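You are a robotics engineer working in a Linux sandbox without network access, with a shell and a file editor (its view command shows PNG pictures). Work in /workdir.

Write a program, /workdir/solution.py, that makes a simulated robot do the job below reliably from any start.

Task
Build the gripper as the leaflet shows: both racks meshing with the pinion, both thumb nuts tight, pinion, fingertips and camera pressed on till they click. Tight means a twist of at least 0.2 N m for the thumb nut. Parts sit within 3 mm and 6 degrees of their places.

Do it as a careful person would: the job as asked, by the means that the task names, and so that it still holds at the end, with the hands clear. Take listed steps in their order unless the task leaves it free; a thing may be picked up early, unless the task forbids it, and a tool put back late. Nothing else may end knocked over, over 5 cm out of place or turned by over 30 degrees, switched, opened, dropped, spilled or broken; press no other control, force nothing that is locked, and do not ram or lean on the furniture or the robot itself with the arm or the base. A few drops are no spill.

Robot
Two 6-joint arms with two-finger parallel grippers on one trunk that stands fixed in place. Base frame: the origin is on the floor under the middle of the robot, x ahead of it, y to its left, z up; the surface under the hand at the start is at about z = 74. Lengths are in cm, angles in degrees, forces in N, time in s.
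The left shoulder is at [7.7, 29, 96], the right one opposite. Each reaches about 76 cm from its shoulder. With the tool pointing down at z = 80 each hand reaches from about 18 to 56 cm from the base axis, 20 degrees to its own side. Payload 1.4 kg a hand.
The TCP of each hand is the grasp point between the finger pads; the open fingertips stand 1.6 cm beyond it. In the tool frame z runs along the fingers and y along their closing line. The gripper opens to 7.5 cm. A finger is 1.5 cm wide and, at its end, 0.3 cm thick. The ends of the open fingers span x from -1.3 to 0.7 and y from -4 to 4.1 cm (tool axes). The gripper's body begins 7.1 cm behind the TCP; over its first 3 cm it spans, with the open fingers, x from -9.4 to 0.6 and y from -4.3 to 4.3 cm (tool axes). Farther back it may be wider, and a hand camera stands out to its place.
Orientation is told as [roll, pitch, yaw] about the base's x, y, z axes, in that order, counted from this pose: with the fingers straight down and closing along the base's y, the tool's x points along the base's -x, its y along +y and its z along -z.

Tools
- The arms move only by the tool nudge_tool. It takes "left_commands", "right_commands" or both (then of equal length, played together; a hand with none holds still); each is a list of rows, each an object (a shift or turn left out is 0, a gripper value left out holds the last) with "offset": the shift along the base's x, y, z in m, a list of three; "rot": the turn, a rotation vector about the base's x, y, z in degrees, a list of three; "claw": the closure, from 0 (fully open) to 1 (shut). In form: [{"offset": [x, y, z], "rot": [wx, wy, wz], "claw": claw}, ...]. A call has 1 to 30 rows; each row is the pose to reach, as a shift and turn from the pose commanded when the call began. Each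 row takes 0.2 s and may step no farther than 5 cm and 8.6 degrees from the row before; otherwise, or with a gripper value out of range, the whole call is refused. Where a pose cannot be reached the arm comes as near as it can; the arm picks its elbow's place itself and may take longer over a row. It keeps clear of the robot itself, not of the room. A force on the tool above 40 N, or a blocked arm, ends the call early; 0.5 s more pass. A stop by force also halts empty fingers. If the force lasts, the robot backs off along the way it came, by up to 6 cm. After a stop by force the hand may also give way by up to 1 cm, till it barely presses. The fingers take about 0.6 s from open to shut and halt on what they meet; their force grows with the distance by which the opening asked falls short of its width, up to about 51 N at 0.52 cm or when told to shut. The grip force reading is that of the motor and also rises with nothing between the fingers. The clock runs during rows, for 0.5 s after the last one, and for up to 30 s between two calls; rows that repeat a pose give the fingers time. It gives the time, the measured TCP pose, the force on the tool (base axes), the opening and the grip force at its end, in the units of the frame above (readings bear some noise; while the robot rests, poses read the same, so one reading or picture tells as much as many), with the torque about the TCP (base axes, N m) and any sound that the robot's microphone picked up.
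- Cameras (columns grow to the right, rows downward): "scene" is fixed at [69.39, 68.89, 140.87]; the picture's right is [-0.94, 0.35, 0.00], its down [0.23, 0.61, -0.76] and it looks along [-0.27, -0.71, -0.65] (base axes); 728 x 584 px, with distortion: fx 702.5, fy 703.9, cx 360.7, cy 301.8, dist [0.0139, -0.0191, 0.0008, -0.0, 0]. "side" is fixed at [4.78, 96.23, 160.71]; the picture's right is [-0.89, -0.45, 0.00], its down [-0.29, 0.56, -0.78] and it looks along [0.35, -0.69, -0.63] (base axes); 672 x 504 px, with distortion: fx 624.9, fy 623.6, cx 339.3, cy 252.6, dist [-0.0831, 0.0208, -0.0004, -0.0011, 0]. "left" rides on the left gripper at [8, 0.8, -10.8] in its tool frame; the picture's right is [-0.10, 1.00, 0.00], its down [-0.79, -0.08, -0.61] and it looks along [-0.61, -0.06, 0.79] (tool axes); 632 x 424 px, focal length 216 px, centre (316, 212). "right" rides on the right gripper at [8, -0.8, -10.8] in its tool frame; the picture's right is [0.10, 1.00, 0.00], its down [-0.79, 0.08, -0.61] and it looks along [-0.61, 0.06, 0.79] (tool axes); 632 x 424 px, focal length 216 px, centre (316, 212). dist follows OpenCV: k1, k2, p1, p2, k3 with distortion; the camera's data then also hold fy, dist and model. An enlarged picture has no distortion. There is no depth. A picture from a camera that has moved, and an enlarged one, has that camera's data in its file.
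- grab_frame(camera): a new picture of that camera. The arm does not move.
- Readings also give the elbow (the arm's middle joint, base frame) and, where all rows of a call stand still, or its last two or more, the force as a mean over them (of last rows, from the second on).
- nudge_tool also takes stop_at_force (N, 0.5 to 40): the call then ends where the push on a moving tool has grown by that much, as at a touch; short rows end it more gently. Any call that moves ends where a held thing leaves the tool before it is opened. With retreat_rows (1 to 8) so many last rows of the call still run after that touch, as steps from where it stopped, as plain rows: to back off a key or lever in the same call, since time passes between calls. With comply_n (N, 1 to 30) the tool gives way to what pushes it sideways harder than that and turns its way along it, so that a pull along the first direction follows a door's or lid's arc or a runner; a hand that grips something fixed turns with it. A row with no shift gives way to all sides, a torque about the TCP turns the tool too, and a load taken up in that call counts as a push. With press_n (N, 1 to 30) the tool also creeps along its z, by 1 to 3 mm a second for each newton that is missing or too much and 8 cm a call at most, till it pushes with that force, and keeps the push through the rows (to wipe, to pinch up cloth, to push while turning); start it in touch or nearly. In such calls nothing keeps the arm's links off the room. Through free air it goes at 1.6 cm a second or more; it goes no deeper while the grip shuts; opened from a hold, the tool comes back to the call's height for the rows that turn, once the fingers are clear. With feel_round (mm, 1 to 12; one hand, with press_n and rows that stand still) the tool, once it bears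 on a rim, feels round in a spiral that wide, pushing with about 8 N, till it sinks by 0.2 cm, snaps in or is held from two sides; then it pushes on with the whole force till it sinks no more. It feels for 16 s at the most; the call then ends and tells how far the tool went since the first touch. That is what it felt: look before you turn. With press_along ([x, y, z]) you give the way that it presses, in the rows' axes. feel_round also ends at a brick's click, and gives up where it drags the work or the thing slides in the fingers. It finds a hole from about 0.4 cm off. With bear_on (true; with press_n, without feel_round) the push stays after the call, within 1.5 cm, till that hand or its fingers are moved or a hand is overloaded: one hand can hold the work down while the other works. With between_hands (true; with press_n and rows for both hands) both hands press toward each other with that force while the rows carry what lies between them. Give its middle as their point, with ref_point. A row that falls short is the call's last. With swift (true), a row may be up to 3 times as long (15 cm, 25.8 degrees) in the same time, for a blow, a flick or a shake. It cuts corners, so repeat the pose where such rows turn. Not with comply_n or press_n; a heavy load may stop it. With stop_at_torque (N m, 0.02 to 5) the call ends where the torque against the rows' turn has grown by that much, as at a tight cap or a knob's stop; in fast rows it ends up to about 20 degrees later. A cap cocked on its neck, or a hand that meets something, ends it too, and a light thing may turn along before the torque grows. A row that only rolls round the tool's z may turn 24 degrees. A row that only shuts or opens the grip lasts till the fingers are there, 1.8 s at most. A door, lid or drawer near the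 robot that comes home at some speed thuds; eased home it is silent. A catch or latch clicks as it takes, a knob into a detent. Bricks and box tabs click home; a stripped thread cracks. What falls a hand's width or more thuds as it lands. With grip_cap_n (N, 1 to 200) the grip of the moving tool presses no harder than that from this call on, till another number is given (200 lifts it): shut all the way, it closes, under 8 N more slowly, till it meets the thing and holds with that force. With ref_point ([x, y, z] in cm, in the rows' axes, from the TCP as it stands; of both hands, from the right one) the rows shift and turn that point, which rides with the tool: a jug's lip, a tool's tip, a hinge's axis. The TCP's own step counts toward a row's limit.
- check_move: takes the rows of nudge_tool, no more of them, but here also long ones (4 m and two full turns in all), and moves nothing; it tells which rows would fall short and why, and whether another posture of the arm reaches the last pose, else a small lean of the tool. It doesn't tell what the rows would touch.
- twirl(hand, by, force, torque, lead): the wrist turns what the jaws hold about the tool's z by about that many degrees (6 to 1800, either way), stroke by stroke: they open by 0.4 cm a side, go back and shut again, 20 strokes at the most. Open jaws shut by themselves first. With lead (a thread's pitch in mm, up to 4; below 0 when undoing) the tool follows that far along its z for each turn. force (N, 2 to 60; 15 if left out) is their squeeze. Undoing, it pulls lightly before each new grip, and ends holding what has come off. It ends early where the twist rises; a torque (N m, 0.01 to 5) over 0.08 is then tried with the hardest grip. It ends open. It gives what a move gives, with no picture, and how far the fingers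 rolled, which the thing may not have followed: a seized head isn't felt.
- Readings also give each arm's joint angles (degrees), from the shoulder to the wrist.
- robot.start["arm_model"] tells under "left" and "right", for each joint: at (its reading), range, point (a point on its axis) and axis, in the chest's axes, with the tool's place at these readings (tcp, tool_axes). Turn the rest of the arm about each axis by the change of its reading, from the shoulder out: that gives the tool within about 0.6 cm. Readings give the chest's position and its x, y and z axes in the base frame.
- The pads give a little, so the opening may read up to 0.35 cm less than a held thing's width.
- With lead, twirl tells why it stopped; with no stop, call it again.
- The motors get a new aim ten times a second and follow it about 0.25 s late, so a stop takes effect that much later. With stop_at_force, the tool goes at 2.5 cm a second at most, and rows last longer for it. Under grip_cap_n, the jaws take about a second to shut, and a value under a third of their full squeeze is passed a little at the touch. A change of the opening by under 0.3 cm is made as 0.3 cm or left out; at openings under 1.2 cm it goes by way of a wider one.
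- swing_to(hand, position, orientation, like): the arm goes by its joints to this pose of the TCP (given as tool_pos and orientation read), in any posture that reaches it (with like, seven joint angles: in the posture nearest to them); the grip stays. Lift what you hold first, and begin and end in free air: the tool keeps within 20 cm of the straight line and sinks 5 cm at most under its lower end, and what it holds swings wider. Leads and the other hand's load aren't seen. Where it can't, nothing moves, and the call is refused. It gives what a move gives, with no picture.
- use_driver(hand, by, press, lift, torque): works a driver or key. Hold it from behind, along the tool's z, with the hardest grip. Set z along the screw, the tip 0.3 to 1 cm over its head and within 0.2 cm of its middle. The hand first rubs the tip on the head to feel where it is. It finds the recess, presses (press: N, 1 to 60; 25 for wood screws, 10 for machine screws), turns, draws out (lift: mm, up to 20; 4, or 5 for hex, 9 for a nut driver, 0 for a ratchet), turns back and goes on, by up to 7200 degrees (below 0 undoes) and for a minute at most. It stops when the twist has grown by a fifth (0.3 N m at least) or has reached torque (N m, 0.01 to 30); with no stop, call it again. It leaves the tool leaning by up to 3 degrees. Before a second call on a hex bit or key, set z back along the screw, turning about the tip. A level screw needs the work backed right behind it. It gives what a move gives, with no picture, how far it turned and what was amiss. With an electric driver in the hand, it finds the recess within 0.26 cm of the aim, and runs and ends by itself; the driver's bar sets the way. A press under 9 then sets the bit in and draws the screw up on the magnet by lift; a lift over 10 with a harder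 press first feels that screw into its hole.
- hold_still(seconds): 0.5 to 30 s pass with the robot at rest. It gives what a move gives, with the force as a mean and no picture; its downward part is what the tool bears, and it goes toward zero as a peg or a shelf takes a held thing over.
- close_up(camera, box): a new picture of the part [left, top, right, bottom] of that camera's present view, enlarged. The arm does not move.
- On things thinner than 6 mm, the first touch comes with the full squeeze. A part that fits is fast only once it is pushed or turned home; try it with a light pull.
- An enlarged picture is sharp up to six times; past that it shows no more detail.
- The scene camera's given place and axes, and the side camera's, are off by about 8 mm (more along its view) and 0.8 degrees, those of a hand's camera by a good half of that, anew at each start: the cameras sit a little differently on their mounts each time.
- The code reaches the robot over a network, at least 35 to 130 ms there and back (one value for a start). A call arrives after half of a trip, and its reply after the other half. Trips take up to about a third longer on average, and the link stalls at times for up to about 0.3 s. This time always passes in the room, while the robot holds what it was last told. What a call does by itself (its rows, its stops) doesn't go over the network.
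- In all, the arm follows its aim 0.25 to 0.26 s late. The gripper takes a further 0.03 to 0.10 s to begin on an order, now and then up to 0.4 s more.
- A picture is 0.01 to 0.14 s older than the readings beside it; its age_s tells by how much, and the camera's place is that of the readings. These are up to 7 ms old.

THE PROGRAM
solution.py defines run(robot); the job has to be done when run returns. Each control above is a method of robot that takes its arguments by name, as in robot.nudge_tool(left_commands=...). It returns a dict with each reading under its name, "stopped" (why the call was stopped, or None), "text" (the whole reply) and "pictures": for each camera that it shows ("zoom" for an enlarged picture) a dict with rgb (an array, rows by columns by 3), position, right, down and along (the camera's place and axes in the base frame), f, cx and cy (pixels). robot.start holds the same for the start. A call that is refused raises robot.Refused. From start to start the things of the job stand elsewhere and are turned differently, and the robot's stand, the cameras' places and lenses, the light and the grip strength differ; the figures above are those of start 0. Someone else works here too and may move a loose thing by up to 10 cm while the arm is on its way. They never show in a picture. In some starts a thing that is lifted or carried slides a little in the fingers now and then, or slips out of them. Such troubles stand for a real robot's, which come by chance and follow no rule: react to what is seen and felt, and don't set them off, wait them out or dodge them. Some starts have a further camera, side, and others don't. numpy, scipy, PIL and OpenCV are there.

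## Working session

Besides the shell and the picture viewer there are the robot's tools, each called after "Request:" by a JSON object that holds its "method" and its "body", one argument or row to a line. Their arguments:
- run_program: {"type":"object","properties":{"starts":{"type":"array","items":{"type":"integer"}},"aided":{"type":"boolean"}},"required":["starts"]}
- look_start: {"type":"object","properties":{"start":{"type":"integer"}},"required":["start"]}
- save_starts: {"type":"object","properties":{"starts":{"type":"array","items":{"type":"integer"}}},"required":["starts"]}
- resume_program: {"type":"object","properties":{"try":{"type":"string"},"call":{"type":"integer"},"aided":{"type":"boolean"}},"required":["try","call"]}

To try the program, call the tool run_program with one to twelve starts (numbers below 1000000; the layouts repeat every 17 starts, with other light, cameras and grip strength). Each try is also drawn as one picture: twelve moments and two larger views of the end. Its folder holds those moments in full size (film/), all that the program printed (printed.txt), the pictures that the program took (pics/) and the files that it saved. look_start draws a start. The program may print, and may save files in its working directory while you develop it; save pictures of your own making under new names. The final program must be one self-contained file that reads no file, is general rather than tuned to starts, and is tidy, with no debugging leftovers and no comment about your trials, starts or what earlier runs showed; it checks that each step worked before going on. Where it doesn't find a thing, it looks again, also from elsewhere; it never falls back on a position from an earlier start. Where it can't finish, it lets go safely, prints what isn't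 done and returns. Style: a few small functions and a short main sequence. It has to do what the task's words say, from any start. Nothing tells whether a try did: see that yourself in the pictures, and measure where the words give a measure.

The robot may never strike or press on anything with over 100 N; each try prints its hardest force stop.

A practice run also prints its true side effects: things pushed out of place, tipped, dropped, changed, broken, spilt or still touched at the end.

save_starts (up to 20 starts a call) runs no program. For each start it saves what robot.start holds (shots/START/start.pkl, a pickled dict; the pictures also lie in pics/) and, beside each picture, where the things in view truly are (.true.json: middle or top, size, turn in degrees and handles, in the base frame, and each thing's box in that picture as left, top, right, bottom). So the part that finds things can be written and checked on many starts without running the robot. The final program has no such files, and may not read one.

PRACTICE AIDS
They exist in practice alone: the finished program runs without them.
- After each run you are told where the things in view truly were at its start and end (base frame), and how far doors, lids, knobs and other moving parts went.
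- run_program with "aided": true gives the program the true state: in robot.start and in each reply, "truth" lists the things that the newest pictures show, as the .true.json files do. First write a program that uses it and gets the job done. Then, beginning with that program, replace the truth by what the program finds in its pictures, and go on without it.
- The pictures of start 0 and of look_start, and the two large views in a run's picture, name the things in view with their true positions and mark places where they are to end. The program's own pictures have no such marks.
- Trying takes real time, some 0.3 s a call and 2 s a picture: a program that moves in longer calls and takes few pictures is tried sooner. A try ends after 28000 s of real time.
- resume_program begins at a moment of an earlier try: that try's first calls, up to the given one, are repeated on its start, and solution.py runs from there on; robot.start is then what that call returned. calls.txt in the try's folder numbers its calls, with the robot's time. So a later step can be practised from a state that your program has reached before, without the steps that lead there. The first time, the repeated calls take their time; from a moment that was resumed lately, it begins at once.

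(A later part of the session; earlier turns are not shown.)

```bash
cd /workdir && cat src/c_*.py src/d_*.py
```

```text
# ---------------------------------------------------------------- the arms

JOINTS = [0, 1, 3, 4, 5, 6]
DOWN = spin(180, Y)
FRICTION = np.array([0.3, 1.2, 0.7, 0.6, 0.72, 0.65]) * DEG
LEAST_STEP = np.array([0.25, 0.65, 0.35, 0.45, 0.22, 0.3]) * DEG
KICK, KICK_YIELD = np.array([0.5, 2.8, 1.2, 1.05, 0.7, 0.7]) * DEG, np.array([0.35, 0.5, 0.35, 0.4, 0.33, 0.33])
STIFFNESS = np.array([80, 80, 80, 40, 10, 10]) * 100.0
LOWEST = np.array([-90, -90, 25, -90, 15, -180]) * DEG
OPEN = 7.5


def tool_pose(at, yaw=0, lean=0):
    """Fingers down at this point; the hand then leans toward its camera's side by `lean` degrees."""
    return pose(at) @ spin(yaw) @ spin(-lean, Y) @ DOWN


@cache
def hand_points(gap):
    """Points on the hand, its camera and its wrist in the tool frame, and the room that each needs."""
    points = []
    for z in (1.55, 1.0, 0.4, -0.3, -1.2, -2.2, -3.2, -4.3, -5.6, -7.1):
        back = np.interp(z, (-5.6, -4.3, -1.2, 1.55), (-9.4, -4.33, -2.57, -0.6))
        thick = np.interp(z, (-5.6, -4.3, -1.2, 1.55), (2.6, 2.0, 0.76, 0.28))
        for x, k in product(np.linspace(back, 0.66, int((0.66 - back) / (0.75 - 0.1 * z)) + 2), (1, -1)):
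            points += [(x, k * (gap / 2 + t), z) for t in (0, thick)]
    points += product(np.linspace(-9.4, 0.6, 8), np.linspace(-4.6, 4.6, 7), (-7.1, -10))
    points += [(-4.4 + x, y, z) for z in range(-9, -25, -2) for x, y in ring(3.1 if z > -16 else 4.8, 12)]
    down, along = np.array([-0.79, 0, -0.61]), np.array([-0.61, 0, 0.79])
    points += [[8, y, -10.8] + a * down + b * along for y, a, b in product((-2, -0.7, 0.7, 2), (-1.2, 0, 1.2), (0, -2.3))]
    points += [(x, 0, -12) for x in range(1, 8)]
    points = np.array(points)
    return points, np.clip(0.07 * (1.55 - points[:, 2]), 0, 0.6)


def off_board(points):
    """How far these points are from the board that carries the arms."""
    outside = np.stack([points[..., 0] - 14.3, np.abs(points[..., 2] - 82.5) - 2.5])
    return np.linalg.norm(outside.clip(0), axis=0) + outside.max(0).clip(max=0)


def kept_off(T, gap):
    """The tool pose, shifted as little as keeps the robot from stopping the hand at its own board."""
    for _ in range(4):
        points = apply(T, hand_points(gap)[0])
        nearest = points[off_board(points).argmin()]
        if off_board(nearest) > 2.35:
            break
        T = pose((2.4 - off_board(nearest)) * unit(off_board(nearest + 0.01 * np.eye(3)) - off_board(nearest))) @ T
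    return T


class Arm:
    """One arm with its hand and camera. Joint angles are the motors' readings; poses are true ones."""

    def __init__(self, robot, side):
        self.robot, self.side = robot, side
        model, chest = robot.start["arm_model"][side], np.round(robot.start["chest position"], 1)
        self.home, self.limits = np.radians(model["at"])[JOINTS], np.radians(model["range"])[JOINTS]
        self.pivots, self.axes = np.array(model["point"])[JOINTS] + chest, unit(np.array(model["axis"])[JOINTS])
        self.home_tool = pose(model["tcp"] + chest, Rotation.from_matrix(np.array(model["tool_axes"]).T).as_matrix())
        self.bias, self.sounds, self.held, self.adrift = np.zeros(6), "", None, False
        self.read(robot.start)
        self.lens = Picture(robot.start["pictures"][side])
        self.mount = inv(self.chain(self.q)[0]) @ self.lens.camera
        self.aim, self.opening = self.chain(self.q)[0], OPEN

    def chain(self, q):
        """The tool's pose, its Jacobian and the joints' places for these angles of the links."""
        T, axes, pivots = np.eye(4), [], []
        for axis, pivot, angle in zip(self.axes, self.pivots, q - self.home):
            axes.append(T[:3, :3] @ axis)
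            pivots.append(apply(T, pivot))
            R = cv2.Rodrigues(axis * angle)[0]
            T = T @ pose(pivot - R @ pivot, R)
        T = T @ self.home_tool
        return T, np.c_[np.cross(axes, T[:3, 3] - pivots), axes].T, np.array(pivots)

    def tool(self, q=None):
        return self.chain((self.q if q is None else q) + self.bias)[0]

    def jacobian(self, q=None):
        return self.chain((self.q if q is None else q) + self.bias)[1]

    def angles(self, T):
        """Joint angles for a stack of tool poses, in closed form; nan where the arm is too short."""
        (a0, n, _, _, a4, a5), (p0, p1, p2, p3, p4, p5) = self.axes, self.pivots
        wrist0 = p4 + a4 * ((p5 - p4) @ a4)
        R = T[..., :3, :3] @ self.home_tool[:3, :3].T
        wrist = R @ (wrist0 - self.home_tool[:3, 3]) + T[..., :3, 3]
        d0 = angle_about(a0, wrist0 - p0, wrist - p0)
        roll_axis = turned(a0, -d0, R @ a5)
        yaw_axis = unit(np.cross(n, roll_axis)) * np.sign(np.cross(n, a5) @ a4)
        pitch = angle_about(n, a4, yaw_axis)
        d4 = angle_about(a4, a5, turned(n, -pitch, roll_axis))
        d5 = -angle_about(a5, a4, (turned(a0, d0, yaw_axis)[..., None, :] @ R)[..., 0, :])
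        reach = p0 + turned(a0, -d0, wrist - p0) - turned(n, pitch, wrist0 - p3) - p1
        upper, fore = p2 - p1, p3 - p2
        cosine = ((reach ** 2).sum(-1) - upper @ upper - fore @ fore) / 2 / np.sqrt((upper @ upper) * (fore @ fore))
        d2 = np.arccos(np.where(np.abs(cosine) < 1, cosine, np.nan)) - angle_about(n, upper, fore)
        d1 = angle_about(n, upper + turned(n, d2, fore), reach)
        q = self.home + np.stack([d0, d1, d2, pitch - d1 - d2, d4, d5], -1) - self.bias
        return (q + np.pi) % (2 * np.pi) - np.pi

    def room(self, q):
        """The least angle that the joints have left before their ends, in degrees."""
        low = np.maximum(self.limits[:, 0], LOWEST)
        return np.nan_to_num(np.minimum(q - low, self.limits[:, 1] - q).min(-1) / DEG, nan=-99)

    def solve(self, T):
        q = self.angles(T)
        if self.room(q) < -3:
            raise Trouble(f"the {self.side} arm cannot reach")
        F, J, _ = self.chain(q + self.bias)
        return (q + np.linalg.solve(J, error(F, T))).clip(*(self.limits + [0.3 * DEG, -0.3 * DEG]).T)

    def lifted(self, q, height):
        """A posture near q with the tool at least this high, as far as the arm's length allows."""
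        goal, weights = self.tool(q), np.array([1, 1, 3, 6, 6, 6])
        if goal[2, 3] > height - 0.1:
            return q
        goal[2, 3] = height
        for _ in range(6):
            T, J, _ = self.chain(q + self.bias)
            q = q + np.linalg.lstsq(np.vstack([J * weights[:, None], 6 * np.eye(6)]),
                                    np.r_[error(T, goal) * weights, np.zeros(6)], rcond=None)[0]
            q = q.clip(np.maximum(self.limits[:, 0] + DEG, LOWEST), self.limits[:, 1] - DEG)
        return q

    def above(self, T, height):
        """The pose this high over T, or as near to that as the arm's length allows."""
        return self.tool(self.lifted(self.solve(T), T[2, 3] + height))

    def read(self, reply):
        """Takes the readings over; the tool's pose makes the coarsely given joint angles finer."""
        q = np.radians(reply[self.side + "_joint angles"])[JOINTS]
        turn = Rotation.from_euler("xyz", reply[self.side + "_orientation"], degrees=True).as_matrix()
        self.reading = pose(reply[self.side + "_tool_pos"], turn) @ DOWN
        F, J, _ = self.chain(q)
        weights = np.array([0.1, 0.1, 0.1, 1, 1, 1])
        self.q = q + np.linalg.lstsq(np.vstack([J * weights[:, None], np.eye(6)]),
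                                     np.r_[error(F, self.reading) * weights, np.zeros(6)], rcond=None)[0]
        self.gap, self.reply = reply[self.side + "_finger_gap"], reply
        self.sounds += str(reply.get("heard", ""))

    def rows(self, path, pace=1.0):
        """The motors' aims along a path of joint angles, with as many in between as the step limits ask."""
        aims, last = [], self.aim
        for q in path:
            step = error(last, kept_off(self.chain(q)[0], max(self.gap, self.opening)))
            n = int(max(np.linalg.norm(step[:3]) / 4.5, np.linalg.norm(step[3:]) / (8 * DEG)) / pace) + 1
            aims += [pose(last[:3, 3] + step[:3] * k / n, pose(turn=step[3:] * k / n)[:3, :3] @ last[:3, :3])
                     for k in range(1, n + 1)]
            last = aims[-1]
        return aims

    def commands(self, aims):
        steps = [error(self.aim, aim) for aim in aims]
        return {self.side + "_commands": [dict(offset=(s[:3] / 100).tolist(), rot=(s[3:] / DEG).tolist(),
                                               claw=float(np.clip(1 - self.opening / OPEN, 0, 1))) for s in steps]}

    def play(self, path, pace=1.0, **options):
        aims = self.rows(path, pace)
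        for k in range(0, len(aims), 30):
            reply = self.robot.nudge_tool(**self.commands(aims[k:k + 30]), **options)
            self.aim = aims[k:k + 30][-1]
            self.read(reply)
            if reply["stopped"] or "out of reach" in reply["text"]:
                self.anchor()
                raise Trouble(f"the {self.side} arm was stopped: {reply['stopped'] or 'out of reach'}")

    def rest(self):
        """Takes the strain off the joints."""
        self.play([self.q])

    def swing(self, aim, q):
        """Lets the robot find its own way to this aim of the motors, in a posture like q."""
        angles = Rotation.from_matrix((aim @ DOWN)[:3, :3]).as_euler("xyz", degrees=True)
        try:
            self.read(self.robot.swing_to(hand=self.side, position=aim[:3, 3].tolist(), orientation=angles.tolist(),
                                          like=np.insert(q / DEG, 2, 0).tolist()))
            self.aim, self.adrift = aim, False
        except self.robot.Refused:
            self.aim, self.adrift = self.reading, True

    def anchor(self):
        """Makes the motors' aim known again, in free air."""
        self.swing(kept_off(self.reading, self.gap), self.q)

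    def open_to(self, gap, **options):
        self.opening = min(gap, OPEN)
        self.play([self.q] * 2, **options)

    def follow(self, path, pace=1.0, **options):
        """Goes along a path of joint angles, leading each joint by the lag that its friction causes."""
        path = np.array([self.q, *path])
        moves = np.diff(path, axis=0)
        total = np.abs(moves).sum(0)
        lead = FRICTION * np.clip(moves / (np.abs(moves).max(0) * 0.15 + 1e-9), -1, 1) * np.clip(total / (0.3 * DEG), 0, 1)
        self.play([path[0] + lead[0], *(path[1:] + lead), path[-1] + lead[-1], path[-1]], pace, **options)

    def round_about(self, start, point, degrees, step, sink=0.0):
        """The joints' path that turns the hand from pose `start` about the upright line through a point."""
        return [self.solve(pose(point - sink * s * Z) @ spin(degrees * s) @ pose(-point) @ start)
                for s in np.linspace(0, 1, int(abs(degrees) / step) + 2)]

    def line(self, T, step=1.5):
        """Moves the tool straight to T."""
        start = self.tool()
        way = error(start, T)
        n = int(max(np.linalg.norm(way[:3]) / step, np.linalg.norm(way[3:]) / (6 * DEG))) + 1
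        self.follow([self.solve(pose(start[:3, 3] + way[:3] * k / n, pose(turn=way[3:] * k / n)[:3, :3] @ start[:3, :3]))
                     for k in range(1, n + 1)])

    def rise(self, height):
        """Lifts the tool straight up, as far as the arm's length allows."""
        self.follow([self.lifted(self.q, self.tool()[2, 3] + up) for up in np.linspace(0, height, int(height / 1.2) + 2)[1:]])

    def settle(self, T, tolerance=(0.15, 0.15, 0.12)):
        """Works off what friction has left of the way to T, with the outer joints alone as it gets less."""
        for tries in range(5):
            miss = error(self.tool(), T)
            if np.all(np.abs(miss[:3]) < tolerance) and np.linalg.norm(miss[3:]) < 1.5 * DEG:
                return
            weights = np.array([1, 1, 1, 8, 8, 8])
            J, free = self.jacobian() * weights[:, None], np.ones(6, bool)
            while free.any():
                step = np.zeros(6)
                step[free] = np.linalg.lstsq(J[:, free], miss * weights, rcond=None)[0]
                share = np.where(free, np.abs(step) / LEAST_STEP, 9)
                if share.min() > 0.75:
                    break
                free[share.argmin()] = False
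            step = np.sign(step) * np.maximum(np.abs(step), LEAST_STEP) * free
            self.play([self.q + step + np.sign(step) * FRICTION] * 3 + [self.q + step])

    def pulse(self, step):
        """Turns joints by less than their friction lets them follow, with one short kick."""
        kick = np.sign(step) * (KICK + np.abs(step) / KICK_YIELD)
        self.play([self.q + np.where(np.abs(step) > 0.03 * DEG, kick, 0), self.q + step])

    def miss(self, part, target, lever):
        """The joints' step that brings the held part to the target, by the shoulder (joint 1) and the wrist.

        Also gives how far beside it and how tilted the part would end by the shoulder's share alone;
        its turn about the upright counts with this lever.
        """
        at = self.tool() @ part
        J = self.jacobian()
        J[:3] += np.cross(J[3:].T, at[:3, 3] - self.tool()[:3, 3]).T
        rows, joints = ([0, 1, 2, 5], [1, 3, 4, 5]) if lever else ([0, 1, 2], [1, 3, 4])
        step, way = np.zeros(6), error(at, target)
        if not lever:
            way[3:] = np.cross(at[:3, 2], target[:3, 2])
        step[joints] = np.linalg.solve(J[np.ix_(rows, joints)], way[rows])
        way -= J[:, 1] * step[1]
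        return step, max(np.hypot(*way[:2]), abs(way[5]) * lever), np.hypot(*way[3:5])

    def trim(self, part, target, lever):
        """Sets the wrist so that the shoulder alone will bring the held part to the target."""
        for tries in range(10):
            step, beside, _ = self.miss(part, target, lever)
            if beside < 0.03 + 0.004 * tries:
                break
            step[1] = 0
            self.pulse(step.clip(-0.8 * DEG, 0.8 * DEG))
        return tries

    def dip(self, depth):
        """Lowers the tool (or raises it) with the shoulder alone, so that the other joints stay stuck."""
        step = np.eye(6)[1] * -depth / self.jacobian()[2, 1]
        lead = np.sign(step) * FRICTION * 1.15
        self.play([self.q + lead + step * s for s in (0, 0.4, 0.7, 1, 1)] + [self.q + step])

    def load(self, q, point, force, moving=(0, 1, 0.5, 0, 0, 0)):
        """By how much the motors have to lead the joints to put this force on a point, if these joints are to move."""
        T, J, _ = self.chain(q + self.bias)
        lead = (J[:3].T + np.cross(J[3:].T, point - T[:3, 3])) @ force / STIFFNESS
        return lead + FRICTION * np.clip(3 * lead / FRICTION, -1, 1) * moving

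    def press(self, point, force, shove):
        """Shoves a point of the hand sideways with one force, and then presses it down with the other."""
        aside, down = self.load(self.q, point, shove, (0, 0, 0, 1, 1, 0)), self.load(self.q, point, -force * Z)
        with suppress(Trouble):
            self.play([self.q + aside * s for s in (0.4, 0.7, 1, 1) if shove.any()]
                      + [self.q + aside + down * s for s in (0.2, 0.4, 0.6, 0.8, 1, 1, 1)])
        log("press", force, shove.round(1), self.reply[self.side + "_wrist_force"], self.sounds)
        self.rest()

    def look(self, points=None, margin=0.5):
        """A picture of the hand camera: the whole view, or enlarged round these points."""
        self.lens.camera = self.tool() @ self.mount
        if points is None:
            data = self.robot.grab_frame(camera=self.side)["pictures"][self.side]
        else:
            uv, size = self.lens.pixels(points), self.lens.size
            depth = max(apply(inv(self.lens.camera), points)[:, 2].mean(), 5)
            half = size / 2 * np.clip(((np.ptp(uv, axis=0) + 2 * margin * self.lens.f / depth) / size).max(), 1 / 6, 0.99)
            middle = ((uv.min(0) + uv.max(0)) / 2).clip(half, size - half)
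            box = np.r_[middle - half, middle + half].round().astype(int).tolist()
            data = self.robot.close_up(camera=self.side, box=box)["pictures"]["zoom"]
        picture = Picture(data, self.lens.camera)
        picture.blockers = [(jaws_shape(self.gap), self.tool(), 0.04)]
        return picture

    def find_mount(self):
        """Finds from its view of the open fingers how the camera sits on the hand."""
        picture = self.look(apply(self.tool(), np.array([[0, -5.5, 1.5], [0, 5.5, 1.5], [0, -5.5, -3.5], [0, 5.5, -3.5]])), 1)
        picture.blockers, jaws = [], [(jaws_shape(self.gap), np.eye(4))]
        T = picture.slide(jaws, self.tool(), 1.3)[0]
        T, score = fit([picture], jaws, T, [0.5] * 3 + [0.007] * 3, 16, prior=self.tool())
        if score > 0.5:
            self.mount = inv(T) @ picture.camera
        return score > 0.5
# ---------------------------------------------------------------- what stands on the table

CELL = 0.5
GRID = np.stack(np.meshgrid(np.arange(0, 100, CELL), np.arange(-80, 80, CELL), [TABLE], indexing="ij"), -1)[:, :, 0]
POSTS = np.array([[-7, 0, 12], [6, 30, 8], [6, -30, 8]])  # the robot's mast and its arms' bases: x, y and radius


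def leeway(arm, q, points):
    """How far these points of the hand keep from where the robot, going by its motors, would stop the arm."""
    points = apply(arm.chain(q)[0], points)
    return min(off_board(points).min() - 2.1, (cdist(points[:, :2], POSTS[:, :2]) - POSTS[:, 2]).min())


def bulk(arm, q):
    """Points that stand for the hand and the arm, each with how thick it is there."""
    T, _, joints = arm.chain(q + arm.bias)
    hand, limbs = apply(T, hand_points(arm.gap)[0][::4]), np.linspace(joints[1:3], joints[2:4], 7).reshape(-1, 3)
    return np.vstack([hand, limbs]), np.r_[np.full(len(hand), 0.5), np.full(len(limbs), 4.5)]


def apart(one, other):
    return (cdist(one[0], other[0]) - one[1][:, None] - other[1]).min()


class Thing:
    """A part or a stand with its pose; a held part has its pose in the tool frame, and the width that is held."""

    def __init__(self, name, T, shape=None, width=None):
        self.name, self.T, self.shape, self.width = name, T, shape or SHAPES[name], width

    @property
    def middle(self):
        return apply(self.T, self.shape.middle)

    @property
    def top(self):
        return apply(self.T, self.shape.vertices)[:, 2].max()


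class Table:
    """The loose parts, the body with the parts built in so far, and whatever else is in the way."""

    def __init__(self, arms):
        self.arms, self.loose, self.stands, self.tours = arms, [], [], 0
        self.lost, self.trying, self.shunned = None, None, []  # a lost part's last place; (arm, tool pose) tried and failed
        self.body, self.built, self.helper = None, [("body", np.eye(4))], None
        self.free_twists = [0.12]  # what the wrist reads while a nut turns freely
        self.mat, self.heights = np.ones(GRID.shape[:2], np.uint8), np.zeros(GRID.shape[:2])

    def things(self, but=None):
        built = [Thing(name, self.body @ at) for name, at in self.built] if self.body is not None else []
        return [thing for thing in self.loose + self.stands + built if thing is not but]

    def add(self, thing):
        thing.T = raised(thing.T, max(TABLE - apply(thing.T, thing.shape.vertices)[:, 2].min(), 0))
        self.loose.append(thing)
        if thing.name in STANDS and thing.T[2, 2] > 0.9 and thing.T[2, 3] > TABLE + 0.7:
            self.stands.append(Thing("stand", thing.T, STANDS[thing.name][1]))

    def blockers(self, point, but=None):
        """The things that may hide something near the point."""
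        return [(thing.shape, thing.T, 0.1) for thing in self.things(but)
                if np.linalg.norm(thing.middle - point) < 16 and thing not in self.stands]

    def assembly(self):
        return [(SHAPES[name], at) for name, at in self.built]

    def seat(self):
        """Where the next part of the leaflet goes, in the base frame."""
        name, parent, at = STEPS[len(self.built) - 1]
        if name == "rack":
            at = at @ pose(PITCH_RADIUS * rotvec(self.built[2][1])[2] * X)
        return self.body @ self.built[parent][1] @ at

    def mate(self):
        """Which of the built-in parts the next one has to suit."""
        name, parent, _ = STEPS[len(self.built) - 1]
        return 2 if name == "rack" else parent

    def cell(self, points):
        index = np.round((points[..., :2] - GRID[0, 0, :2]) / CELL).astype(int).clip(0, np.array(self.mat.shape) - 1)
        return index[..., 0], index[..., 1]

    def votes(self, pictures, things=()):
        """For each cell, the share of the pictures that show neither the mat there nor one of these things."""
        seen, taken = 0.05, 0.0
        for picture in pictures:
            known = picture.silhouette([*picture.blockers, *((thing.shape, thing.T) for thing in things)])
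            clear = 1 - cv2.dilate(known, np.ones((9, 9)))
            weight = (np.linalg.norm(GRID - picture.camera[:3, 3], axis=-1) / 35).clip(1) ** -4
            seen += weight * picture.on_grid(clear, GRID + 0.8 * Z)
            taken += weight * picture.on_grid(clear & cv2.dilate(1 - picture.mat(), np.ones((3, 3))), GRID + 0.8 * Z)
        return taken / seen, seen > 0.1

    def chart(self, pictures):
        """Maps the mat; what stands beyond it, like the leaflet, is taken to rise steeply from its edge."""
        share, seen = self.votes(pictures)
        near, sure = (cv2.morphologyEx(((share > least) | ~seen).astype(np.uint8), cv2.MORPH_OPEN, np.ones((21, 21)))
                      for least in (0.25, 0.5))
        self.mat = 1 - cv2.dilate(near, np.ones((5, 5)))
        self.heights = (2.5 * CELL * cv2.distanceTransform(sure, cv2.DIST_L2, 3)).clip(0, 25) * (GRID[..., 0] > 48)

    def clearance(self, points, room, things):
        """How much more than the room they need the points keep from the table and from these things."""
        least = (points[:, 2] - room - TABLE - self.heights[self.cell(points)]).min() + 0.1
        for thing in things:
            near = np.linalg.norm(points - thing.middle, axis=1) < thing.shape.radius + 3
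            if near.any():
                least = min(least, (thing.shape.distance(apply(inv(thing.T), points[near])) - room[near]).min())
        return least

    def other(self, arm):
        return self.arms[arm is self.arms[0]]

    def route(self, arm, T):
        """The joints' path to pose T, in an arc just high enough to clear everything; and its room to spare."""
        points, room = hand_points(max(arm.gap, arm.opening))
        if arm.held:
            load = apply(arm.held.T, arm.held.shape.cloud())
            points, room = np.vstack([points, load]), np.r_[room, np.zeros(len(load))]
        things, goal, other, ways = self.things(), arm.solve(T), bulk(self.other(arm), self.other(arm).q), []

        def spare(q):
            return np.array([self.clearance(apply(arm.tool(q), points), room, things) - 2.2,
                             leeway(arm, q, points) - 1.5, apart(bulk(arm, q), other) - 4.5])
        first, last = ((spare(q) - 0.3).clip(max=0) for q in (arm.q, goal))
        excused = first, np.minimum(first, last) * [0, 1, 1], last
        for height in min(arm.tool()[2, 3], T[2, 3]) + np.array([0, 2, 4, 7, 10, 14, 18, 22]):
            corners = [arm.q, arm.lifted(arm.q, height), arm.lifted(goal, height), goal]
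            path = [(a + (b - a) * s, less) for a, b, less in zip(corners, corners[1:], excused) if np.any(a != b)
                    for s in np.linspace(0, 1, int((np.abs(b - a) * [1.5, 1.5, 1, 1, 1, 0.6]).max() / (4.5 * DEG)) + 2)[1:]]
            ways.append(([q for q, _ in path] or [goal], min(((spare(q) - less).min() for q, less in path), default=1)))
            if ways[-1][1] > 0:
                break
        return max(ways, key=lambda way: way[1])

    def travel(self, arm, T):
        path, spare = self.route(arm, T)
        log("travel", arm.side, spare) if spare <= 0 else None
        arm.follow(path)
        if arm.adrift:
            arm.anchor()

    def make_way(self, worker=None):
        """Sends every arm but the worker to its own side, clear of the work."""
        order, self.helper = sorted(self.arms, key=lambda arm: arm is not self.helper), None
        for arm in order:
            side = 1 if arm.side == "left" else -1
            away = tool_pose([20, side * 54, TABLE + 24], side * 60, 10)
            if arm is not worker and np.linalg.norm(arm.tool()[:3, 3] - away[:3, 3]) > 8:
                try:
                    self.travel(arm, away)
                except Trouble:
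                    if arm.tool()[2, 3] < TABLE + 18 or arm.held:
                        raise
                    arm.swing(arm.chain(arm.solve(away))[0], arm.solve(away))
```

```bash
cd /workdir && cat src/e_*.py
```

```text
# ---------------------------------------------------------------- finding things

LAID_OUT = dict(tip=spin(90, Y), camera=spin(90, X))
OVERVIEWS = dict(left=[(29, 22, -12), (44, 22, 12), (44, 46, 12), (29, 46, -12)],
                 right=[(29, -2, -12), (44, -2, 12), (44, -26, 12), (29, -26, -12)])


def measure(arm, shapes, T, spread, slide=0.0, blockers=()):
    """Looks closely at a group of shapes that should be near pose T; gives its pose and a score."""
    picture = arm.look(np.vstack([apply(T @ at, shape.vertices) for shape, at in shapes]), 0.5 + slide)
    start = picture.slide(shapes, T, slide, blockers, level_=True)[0] if slide else T
    return fit([picture], shapes, start, spread, 12 if spread[0] < 1 else 24, blockers, axes=np.eye(4))


def calibration_views(table, arm, point, count):
    """Arm postures, as unlike each other as can be, from which the camera sees the point well."""
    random, found, (points, room) = np.random.default_rng(0), [], hand_points(OPEN)
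    for _ in range(2500):
        at = [*point[:2], TABLE] + random.uniform([-22, -18, 14], [6, 18, 22])
        T = tool_pose(at, random.uniform(-130, 130), random.uniform(-25, 35))
        seen = apply(inv(T @ arm.mount), point)
        if abs(seen[0]) < 0.6 * seen[2] and -0.55 * seen[2] < seen[1] < -0.05 * seen[2] and np.linalg.norm(seen) < 38:
            q = arm.angles(T)
            if arm.room(q) > 10 and 45 * DEG < q[2] < 130 * DEG and leeway(arm, q, points) > 3 and table.clearance(apply(T, points), room, []) > 7:
                found.append(q)
    chosen = sorted(found, key=lambda q: np.abs(q - arm.q).sum())[:1]
    while 0 < len(chosen) < count:
        chosen.append(max(found, key=lambda q: np.linalg.norm((chosen - q) * [2, 2, 2, 1.5, 1.5, 0.7], axis=1).min()))
    return chosen[:1] + sorted(chosen[1:], key=lambda q: q[5])


def adjust(arms, sightings, mark):
    """Fits the joints' offsets and the mark's place to sightings: (arm, angles, the mark's pose in the camera)."""
    def placed(x):
        return pose([*x[12:14], 0]) @ mark @ spin(x[14])

    def misfit(x):
        bias, place = dict(zip(arms, x[:12].reshape(2, 6))), placed(x)
        misses = [change(place, arm.chain(q + bias[arm])[0] @ arm.mount @ seen) / np.repeat([0.12, 0.3 * DEG], 3)
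                  for arm, q, seen in sightings]
        return np.concatenate([*misses, x[:12] / (2 * DEG), x[12:] / 10])
    x = least_squares(misfit, np.r_[arms[0].bias, arms[1].bias, 0, 0, 0], loss="soft_l1", x_scale="jac").x
    arms[0].bias, arms[1].bias = x[:6], x[6:12]
    return placed(x)


def calibrate(table, cover):
    """Finds each arm's joint offsets by looking at the cover plate from several postures."""
    sightings = []
    for arm in table.arms[::-1]:
        table.make_way(arm)
        seen = 0
        for q in calibration_views(table, arm, cover.middle, 8):
            table.travel(arm, arm.tool(q))
            T, score = measure(arm, alone("cover"), cover.T, [2, 2, 2, 0.06, 0.06, 0.1], 4 if seen < 3 else 1.5)
            log("calibrate", arm.side, score, error(cover.T, T))
            if score > 0.5:
                seen += 1
                sightings.append((arm, arm.q, inv(arm.lens.camera) @ T))
                cover.T = adjust(table.arms, sightings, cover.T)
        if seen < 3:
            raise Trouble(f"the {arm.side} hand's camera does not make out the cover plate")


def spot_cover(pictures):
    """The cover plate, as the best match among the orange patches that have the mat round them."""
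    found = []
    for picture in pictures:
        against_red, against_blue = picture.hues()
        orange = ((against_red < -0.35) & (against_blue > 0.1)).astype(np.uint8)
        for outline in cv2.findContours(orange, cv2.RETR_EXTERNAL, cv2.CHAIN_APPROX_SIMPLE)[0]:
            flat = picture.on_plane(outline[:, 0], TABLE + 2)[:, :2].astype(np.float32)
            if 50 < cv2.contourArea(flat) < 130:
                found += recognise(picture, np.array([*cv2.minAreaRect(flat)[0], TABLE]), ["cover"], [], loose=1.5)[:1]
    if not found:
        raise Trouble("the cover plate is not to be seen")
    return max(found, key=lambda guess: guess[0])[1]


def same_way(name, A, B, within=0.2):
    """Whether a part looks about the same in these two orientations."""
    return np.abs(A[:3, :3] @ twins(name)[:, :3, :3] - B[:3, :3]).max((1, 2)).min() < within


@cache
def sides(name):
    """The orientations in which a part can rest on the table, the upright one first."""
    shape, found = SHAPES[name], [np.eye(4)]
    centre = np.average([solid.mean(0) for solid in shape.solids], 0, [ConvexHull(solid).volume for solid in shape.solids])
    planes = ConvexHull(shape.vertices).equations
    for down, offset in zip(planes[:, :3], planes[:, 3]):
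        foot = centre - down * (centre @ down + offset)
        others = planes[planes[:, :3] @ down < 0.999]
        stable = (others[:, :3] @ foot + others[:, 3]).max() < -0.02
        known = any((twins(name)[:, :3, :3] @ -side[2, :3] @ down).max() > 0.97 for side in found)
        if stable and not known and not (name in ("spacer", "bearing") and down[2] > 0.9):
            found.append(pose(turn=Rotation.align_vectors([-Z], [down])[0].as_matrix()))
    return found


@cache
def orientations(name, fallen):
    found = []
    for side, yaw in product(sides(name) if fallen else [LAID_OUT.get(name, np.eye(4))], range(0, 360, 15)):
        if not any(same_way(name, spin(yaw) @ side, other, 0.1) for other in found):
            found.append(spin(yaw) @ side)
    return found


def recognise(picture, point, names, blockers, fallen=False, loose=0.4):
    """Tries these parts on what stands out from the mat near the point; gives (evidence, thing), the best first."""
    scale = 4 if picture.f > 400 else 2
    standing = cv2.resize(1 - 2 * picture.mat().astype(np.float32), picture.size // scale, interpolation=cv2.INTER_AREA)
    standing *= 1 - picture.silhouette([*picture.blockers, *blockers], scale)
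    rough, found = [], []
    for name in names:
        ways = [(R, *STANDS[name]) for R in orientations(name, False) if name in STANDS]
        ways += [(R, 0) for R in orientations(name, fallen) if fallen or not ways]
        for R, height, *stand in ways:
            shapes = [SHAPES[name], *stand]
            rough.append((*picture.cut_out(shapes, raised(laid(name, R, point[:2]), height), standing, 3), name, shapes))
    rough.sort(key=lambda guess: -guess[1])
    for k, (T, match, name, shapes) in enumerate(rough):
        if match > 0.5 * rough[0][1] and sum(guess[2] == name for guess in rough[:k]) < (14 if name == "tip" else 6) * (1 + 2 * fallen):
            middle, tilt = apply(T, shapes[0].middle), 0.1 if fallen else 0.05 * loose
            starts = [pose(middle) @ spin(turn) @ pose(-middle) @ T for turn in ((-5, 0, 5) if shapes[0].radius > 3 else (0,))]
            T = max((picture.slide(alone(name), start, 1.2, blockers, True) for start in starts), key=lambda slid: slid[1])[0]
            T, score = fit([picture], alone(name), T, [0.5, 0.5, loose, tilt, tilt, 0.2], 12, blockers, axes=np.eye(4))
            if score > 0.3:
                match = max(picture.cut_out(shapes, T, standing, 0)[1], 0)
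                found.append((picture.evidence(shapes[0], T, blockers) * match, Thing(name, T)))
    return sorted(found, key=lambda guess: -guess[0])


def viewpoint(table, point, used):
    """An arm and a pose for a close look at the point, from another side than along the used rays."""
    options, (points, room) = [], hand_points(OPEN)
    views = list(product(range(-150, 151, 25), (28, 40, 52), (12, 25), (28, 35, 44)))
    rays = np.array([apply(spin(yaw) @ spin(-tilt, Y), -Z) for yaw, tilt, _, _ in views])
    tools = np.array([tool_pose(point - ray * distance, yaw, tilt - off) @ pose([-8, 0, 10.8])
                      for ray, (yaw, tilt, off, distance) in zip(rays, views)])
    for arm in table.arms:
        q = arm.angles(tools)
        cost = [distance / 12 + abs(tilt - 40) / 30 for _, tilt, _, distance in views] + 0.3 * np.abs(q - arm.q).sum(1)
        cost += sum(6 * (rays @ ray - 0.4).clip(0) for ray in used)
        usable = (arm.room(q) > 6) & (q[:, 2] < 135 * DEG) & (tools[:, 2, 3] > TABLE + 12)
        options += [(cost[k], arm, tools[k], rays[k]) for k in np.flatnonzero(usable)]
    for _, arm, T, ray in sorted(options, key=lambda option: option[0]):
        sight = point - ray * np.arange(3, 20.0)[:, None]
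        if (leeway(arm, arm.angles(T), points) > 2 and table.clearance(apply(T, points), room, table.things()) > 3
                and table.clearance(sight, np.zeros(len(sight)), table.things()) > 0.7 and off_board(sight).min() > 1.3):
            return arm, T, ray
    return None, None, None


def identify(table, point, size, names, fallen=False):
    """Looks at what stands near the point, from further sides while in doubt; gives the part or None."""
    rays, tally = [], []
    for look in range(3):
        arm, T, ray = viewpoint(table, point, rays)
        if arm is None:
            break
        rays.append(ray)
        table.make_way(arm)
        table.travel(arm, T)
        picture = arm.look(point + size * np.array([X, -X, Y, -Y, 0.8 * Z]), 1.5)
        found = recognise(picture, point, names, table.blockers(point), fallen)
        log("identify", point.round(1), size, [(thing.name, round(float(evidence), 1)) for evidence, thing in found[:2]])
        found = [(evidence, thing) for evidence, thing in found if evidence > 1.15 * thing.shape.radius
                 and all(other.shape.distance(apply(inv(other.T), thing.middle)) > 0.3 for other in table.loose)]
        if not found:
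            if look:
                break
            continue
        point, counted = found[0][1].middle, []
        for evidence, thing in found:
            if np.linalg.norm(thing.middle - point) < 1.5:
                entry = next((e for e in tally if e[1].name == thing.name and same_way(thing.name, e[1].T, thing.T)), None)
                if entry is None:
                    tally.append(entry := [0, thing])
                if not any(entry is other for other in counted):
                    entry[:] = entry[0] + evidence, thing
                    counted.append(entry)
        tally.sort(key=lambda entry: -entry[0])
        if tally[0][0] - (tally[1][0] if tally[1:] else 0) > 1.5:
            break
    return tally[0][1] if tally else None


def unknown_spots(table, pictures, least):
    """Where on the mat at least this share of the pictures shows something unknown: the middles and sizes."""
    share = table.votes(pictures, table.things())[0] * table.mat * (GRID[..., 0] < 73) * (np.abs(GRID[..., 1]) < 68)
    count, labels = cv2.connectedComponents((share > least).astype(np.uint8))
    spots = []
    for patch in (GRID[labels == k] + 0.8 * Z for k in range(1, count)):
        patch = patch[np.linalg.norm(patch - patch[(cdist(patch, patch) < 4).sum(1).argmax()], axis=1) < 8.5]
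        if len(patch) > 2:
            spots.append((patch.mean(0), np.linalg.norm(patch - patch.mean(0), axis=1).max() + 1.5))
    return spots


def missing(table):
    wanted = Counter(["body"] * (table.body is None) + [step[0] for step in STEPS[len(table.built) - 1:]])
    return list(wanted - Counter(thing.name for thing in table.loose))


def explore(table, pictures, near=None):
    """Identifies the unknown spots of these pictures, until no part is missing or no spot is left.

    With `near`, the spots closest to that point come first, and a part may lie on any side.
    """
    tried, here, shares, fallen = [], pictures[-1].camera[:3, 3], [0.68, 0.45, 0.28], near is not None

    def turn(spot):
        return np.linalg.norm(spot[0] - near) if fallen else np.linalg.norm((spot[0] - here) * [0.5, 1, 0]) + 2 * spot[0][1]
    while missing(table) and shares and len(tried) < (8 if fallen else 40):
        spots = [(point, size) for point, size in unknown_spots(table, pictures, shares[0])
                 if all(np.linalg.norm(point - other) > 1.5 for other in tried)]
        if not spots:
            shares.pop(0)
            continue
        here, size = min(spots, key=turn)
        thing = identify(table, here, min(size, 9), missing(table) if fallen else list(SHAPES), fallen)
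        if thing is None or np.linalg.norm(thing.middle - here) < 1.5 + thing.shape.radius / 2:
            tried.append(here)
        if thing:
            table.add(thing)


def overview(table):
    """Whole pictures of the table from above, each with the arm and its joint angles; each tour looks from elsewhere."""
    views, yaw = [], (0, 15, -15)[table.tours % 3]
    table.tours += 1
    for arm in table.arms:
        table.make_way(arm)
        for x, y, lean in OVERVIEWS[arm.side]:
            table.travel(arm, tool_pose([x, y, TABLE + 20], yaw, lean))
            views.append((arm, arm.q, arm.look()))
    return views


def survey(table):
    """Calibrates the arms and finds all parts."""
    table.loose, table.stands = [], []
    if not all(arm.find_mount() or arm.find_mount() for arm in table.arms):
        raise Trouble("a hand's camera does not make out the fingers")
    views = overview(table)
    pictures = [picture for _, _, picture in views]
    table.chart(pictures)
    cover = spot_cover(pictures)
    cover.T = raised(level(cover.T), TABLE + STANDS["cover"][0] - cover.T[2, 3])
    calibrate(table, cover)
    table.add(cover)
    for arm, q, picture in views:
        picture.camera, picture.blockers = arm.tool(q) @ arm.mount, [(jaws_shape(OPEN), arm.tool(q), 0.04)]
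    table.chart(pictures)
    explore(table, pictures)


def search(table, afresh):
    """Looks for the missing parts: from two sides round the place where one got lost, then all over the table."""
    near, pictures, rays = np.array([38, 0, TABLE]) if table.lost is None else np.r_[table.lost[:2], TABLE + 1], [], []
    for _ in range(2 if missing(table) and not afresh else 0):
        arm, T, ray = viewpoint(table, near, rays)
        if arm:
            table.make_way(arm)
            table.travel(arm, T)
            pictures.append(arm.look())
            rays.append(ray)
    if pictures:
        explore(table, pictures, near)
    if missing(table):
        explore(table, [picture for _, _, picture in overview(table)], near)


# ---------------------------------------------------------------- watching the work

# How far a built-in part may shift and turn in its seat.
PLAY = dict(servo=[0.04, 0.04, 0.01, 0.003, 0.003, 0.01], pinion=[0.04, 0.04, 0.01, 0.003, 0.003, 0.06],
            rack=[0.15, 0.03, 0.01, 0.005, 0.002, 0.005], finger=[0.1, 0.05, 0.01, 0.006, 0.006, 0.03])


def holding(arm):
    return arm.held is not None and -0.5 < arm.gap - arm.held.width < 0.3


def carried(arm):
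    return [(arm.held.shape, arm.tool() @ arm.held.T, 0.08)] if arm.held else []


def check_hold(arm, others=(), blockers=()):
    """Measures how the held part sits in the fingers, where it may have slid; other pictures tell its depth."""
    held, shapes, tool = arm.held, alone(arm.held.name), arm.tool()
    if not holding(arm):
        raise Trouble(f"the {held.name} is not in the hand")
    pictures = [arm.look(apply(tool @ held.T, held.shape.vertices), 0.8), *others]
    ray = unit((tool @ held.T - pictures[0].camera)[:3, 3])

    def best(starts, spread):
        return max((fit(pictures, shapes, start, spread, 12, blockers, axes=tool) for start in starts), key=lambda found: found[1])
    T, score = best([pose(ray * depth) @ tool @ held.T for depth in (0, -0.22, 0.22)[:1 + 2 * len(others)]], [0.15] * 3 + [0.03] * 3)
    first = score  # dev
    if score < 0.5:
        slid = best([pictures[0].slide(shapes, tool @ pose(Z) @ spin(turn, Y) @ pose(-Z) @ held.T, 1.3, blockers)[0]
                     for turn in (0, -8, 8, -16, 16, -28, 28)], [0.3, 0.15, 0.3, 0.03, 0.1, 0.03])
        T, score = slid if slid[1] > score + 0.06 else (T, score)
    log("held", len(others), first, score, error(held.T, inv(tool) @ T), "gap", arm.gap - held.width)
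    if score < 0.3:
        raise Trouble(f"the {held.name} sits askew in the hand")
    held.T = inv(tool) @ T


def refit(table, pictures, k, spread=None, blockers=()):
    """Fits the k-th built-in part alone; gives its pose on the body, and a score."""
    name, at = table.built[k]
    others = [(shape, table.body @ T, 0.0) for i, (shape, T) in enumerate(table.assembly()) if i != k]
    T, score = fit(pictures, alone(name), table.body @ at, spread or PLAY[name], 12 if spread else 8, [*others, *blockers])
    log("refit", name, len(pictures), score, change(table.body @ at, T))
    return (inv(table.body) @ T if score > 0.35 else at), score


def find_body(table, arm, slide=0.0, guesses=()):
    """Measures where the assembly stands, near its last pose or one of the guesses; gives the picture."""
    shapes, starts, blockers = table.assembly(), [table.body, *guesses], carried(arm)
    corners = np.vstack([apply(at, shape.vertices) for shape, at in shapes])
    close = arm.look(np.vstack([apply(T, corners) for T in starts]), 0.5 + slide)

    def best(picture, starts):
        return max((fit([picture], shapes, T, [0.5, 0.5, 0.25, 0.009, 0.009, 0.06], 16, blockers, raised(level(T), TABLE - T[2, 3]))
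                    for T in starts), key=lambda found: found[1])
    T, score = best(close, [close.slide(shapes, T, slide, blockers, level_=True)[0] if slide else T for T in starts])
    if score < 0.45:
        starts = [table.body @ spin(yaw) for yaw in (-5, 0, 5)]
        starts += [close.slide(shapes, T, 1.5, blockers, level_=True)[0] for T in starts]
        T, score = max((T, score), best(close, starts), key=lambda found: found[1])
    log("body", score, error(table.body, T))
    if score < 0.4:
        whole = arm.look()
        slid = [whole.slide(shapes, table.body @ spin(yaw), 12, blockers, level_=True) for yaw in range(-84, 85, 6)]
        elsewhere, better = best(whole, [T for T, _ in sorted(slid, key=lambda guess: -guess[1])[:6]])
        log("body again", better, error(table.body, elsewhere))
        moved = better > max(score + 0.1, 0.4) and np.abs(apply(elsewhere, corners) - apply(T, corners)).max() > 0.7
        table.body = elsewhere if moved else table.body
        if moved or score < 0.27:
            raise Trouble("the body is not where it was")
    table.body = T
    return close


@cache
def side_views():
    """Tool poses that look at the origin from low down, in rows of the same direction, and their distances."""
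    ways = list(product((0, -30, 30), (8, 24), (26, 33, 41)))
    tools = [[tool_pose(apply(spin(yaw) @ spin(-tilt, Y), distance * Z), yaw + pan, tilt - off) @ pose([-8, 0, 10.8])
              for pan, off, distance in ways] for yaw, tilt in product(range(0, 360, 15), (50, 60, 70))]
    return np.array(tools), np.array(ways)[:, 2]


def post_helper(table, arm, height):
    """Brings the other hand to where it best sees the depth of the held part, this high over its seat."""
    helper, held, T = table.other(arm), arm.held, raised(table.seat(), height)
    tool, middle, (points, room) = T @ inv(held.T), apply(T, held.shape.middle), hand_points(OPEN)
    ray, lens, mate = unit(middle - (tool @ arm.mount)[:3, 3]), helper.lens, table.mate()
    blockers = [(jaws_shape(held.width), tool, 0.05), (held.shape, T, -0.03)] + [b[:2] + (-0.03,) for b in table.blockers(middle)]
    tools = pose(middle) @ side_views()[0]
    q = helper.angles(tools)
    cost = np.where((helper.room(q) > 5) & (q[..., 2] < 140 * DEG), 2 * np.log(side_views()[1]) + 0.1 * np.abs(q - helper.q).sum(-1), np.inf)
    for k in np.flatnonzero(np.isfinite(cost).any(1)):
        lens.camera = tools[k, 0] @ helper.mount
        seen, uv, normals = lens.edges(held.shape, T, blockers, 2)
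        cost[k] -= np.log(1 + (((lens.pixels(seen + ray) - uv) * normals).sum(1) ** 2).sum())
        cost[k] -= 0.5 * np.log(5 + len(lens.edges(SHAPES[table.built[mate][0]], table.body @ table.built[mate][1], blockers, 2)[0]))
    worker = [bulk(arm, arm.q), bulk(arm, arm.solve(raised(tool, -height)))]
    for index in zip(*np.unravel_index(np.argsort(cost, None)[:np.isfinite(cost).sum()], cost.shape)):
        if (leeway(helper, q[index], points) > 2 and min(apart(bulk(helper, q[index]), other) for other in worker) > 8.5
                and table.clearance(apply(tools[index], points), room, table.things()) > 2.5 and table.route(helper, tools[index])[1] > 0):
            log("helper", index[0] // 3 * 15, (50, 60, 70)[index[0] % 3], index[1], cost[index], cost.min())
            table.helper = helper
            return table.travel(helper, tools[index])
    log("helper none")


def side_picture(table, arm):
    """The helper's picture of the work as a list, with its camera placed by the assembly; empty if that fails."""
    if table.helper is None:
        return []
    shapes, blockers = table.assembly(), carried(arm)
    placed = [(shape, table.body @ at, 0) for shape, at in shapes] + blockers
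    picture = table.helper.look(np.vstack([apply(T, shape.vertices) for shape, T, _ in placed]), 0.8)
    picture.blockers += [(jaws_shape(arm.gap), arm.tool(), 0.1)] + [(thing.shape, thing.T, 0.2) for thing in table.loose
                                                                    if np.linalg.norm(thing.middle - table.body[:3, 3]) < 20]
    T, score = fit([picture], shapes, picture.slide(shapes, table.body, 1.0, blockers)[0], [0.3] * 3 + [0.01] * 3, 12, blockers)
    log("side", score, error(table.body, T))
    picture.camera = table.body @ inv(T) @ picture.camera
    return [picture] if score > 0.4 else []


def sight(table, arm, slide=0.0):
    """Measures the assembly, the held part and the part that it has to suit; gives how far it is off its seat."""
    pictures = [find_body(table, arm, slide), *side_picture(table, arm)]
    check_hold(arm, pictures[1:], [(shape, table.body @ at, 0.0) for shape, at in table.assembly()])
    k = table.mate()
    if table.built[k][0] in PLAY:
        table.built[k] = table.built[k][0], refit(table, pictures, k, None, carried(arm))[0]
    return error(table.seat(), arm.tool() @ arm.held.T)
```

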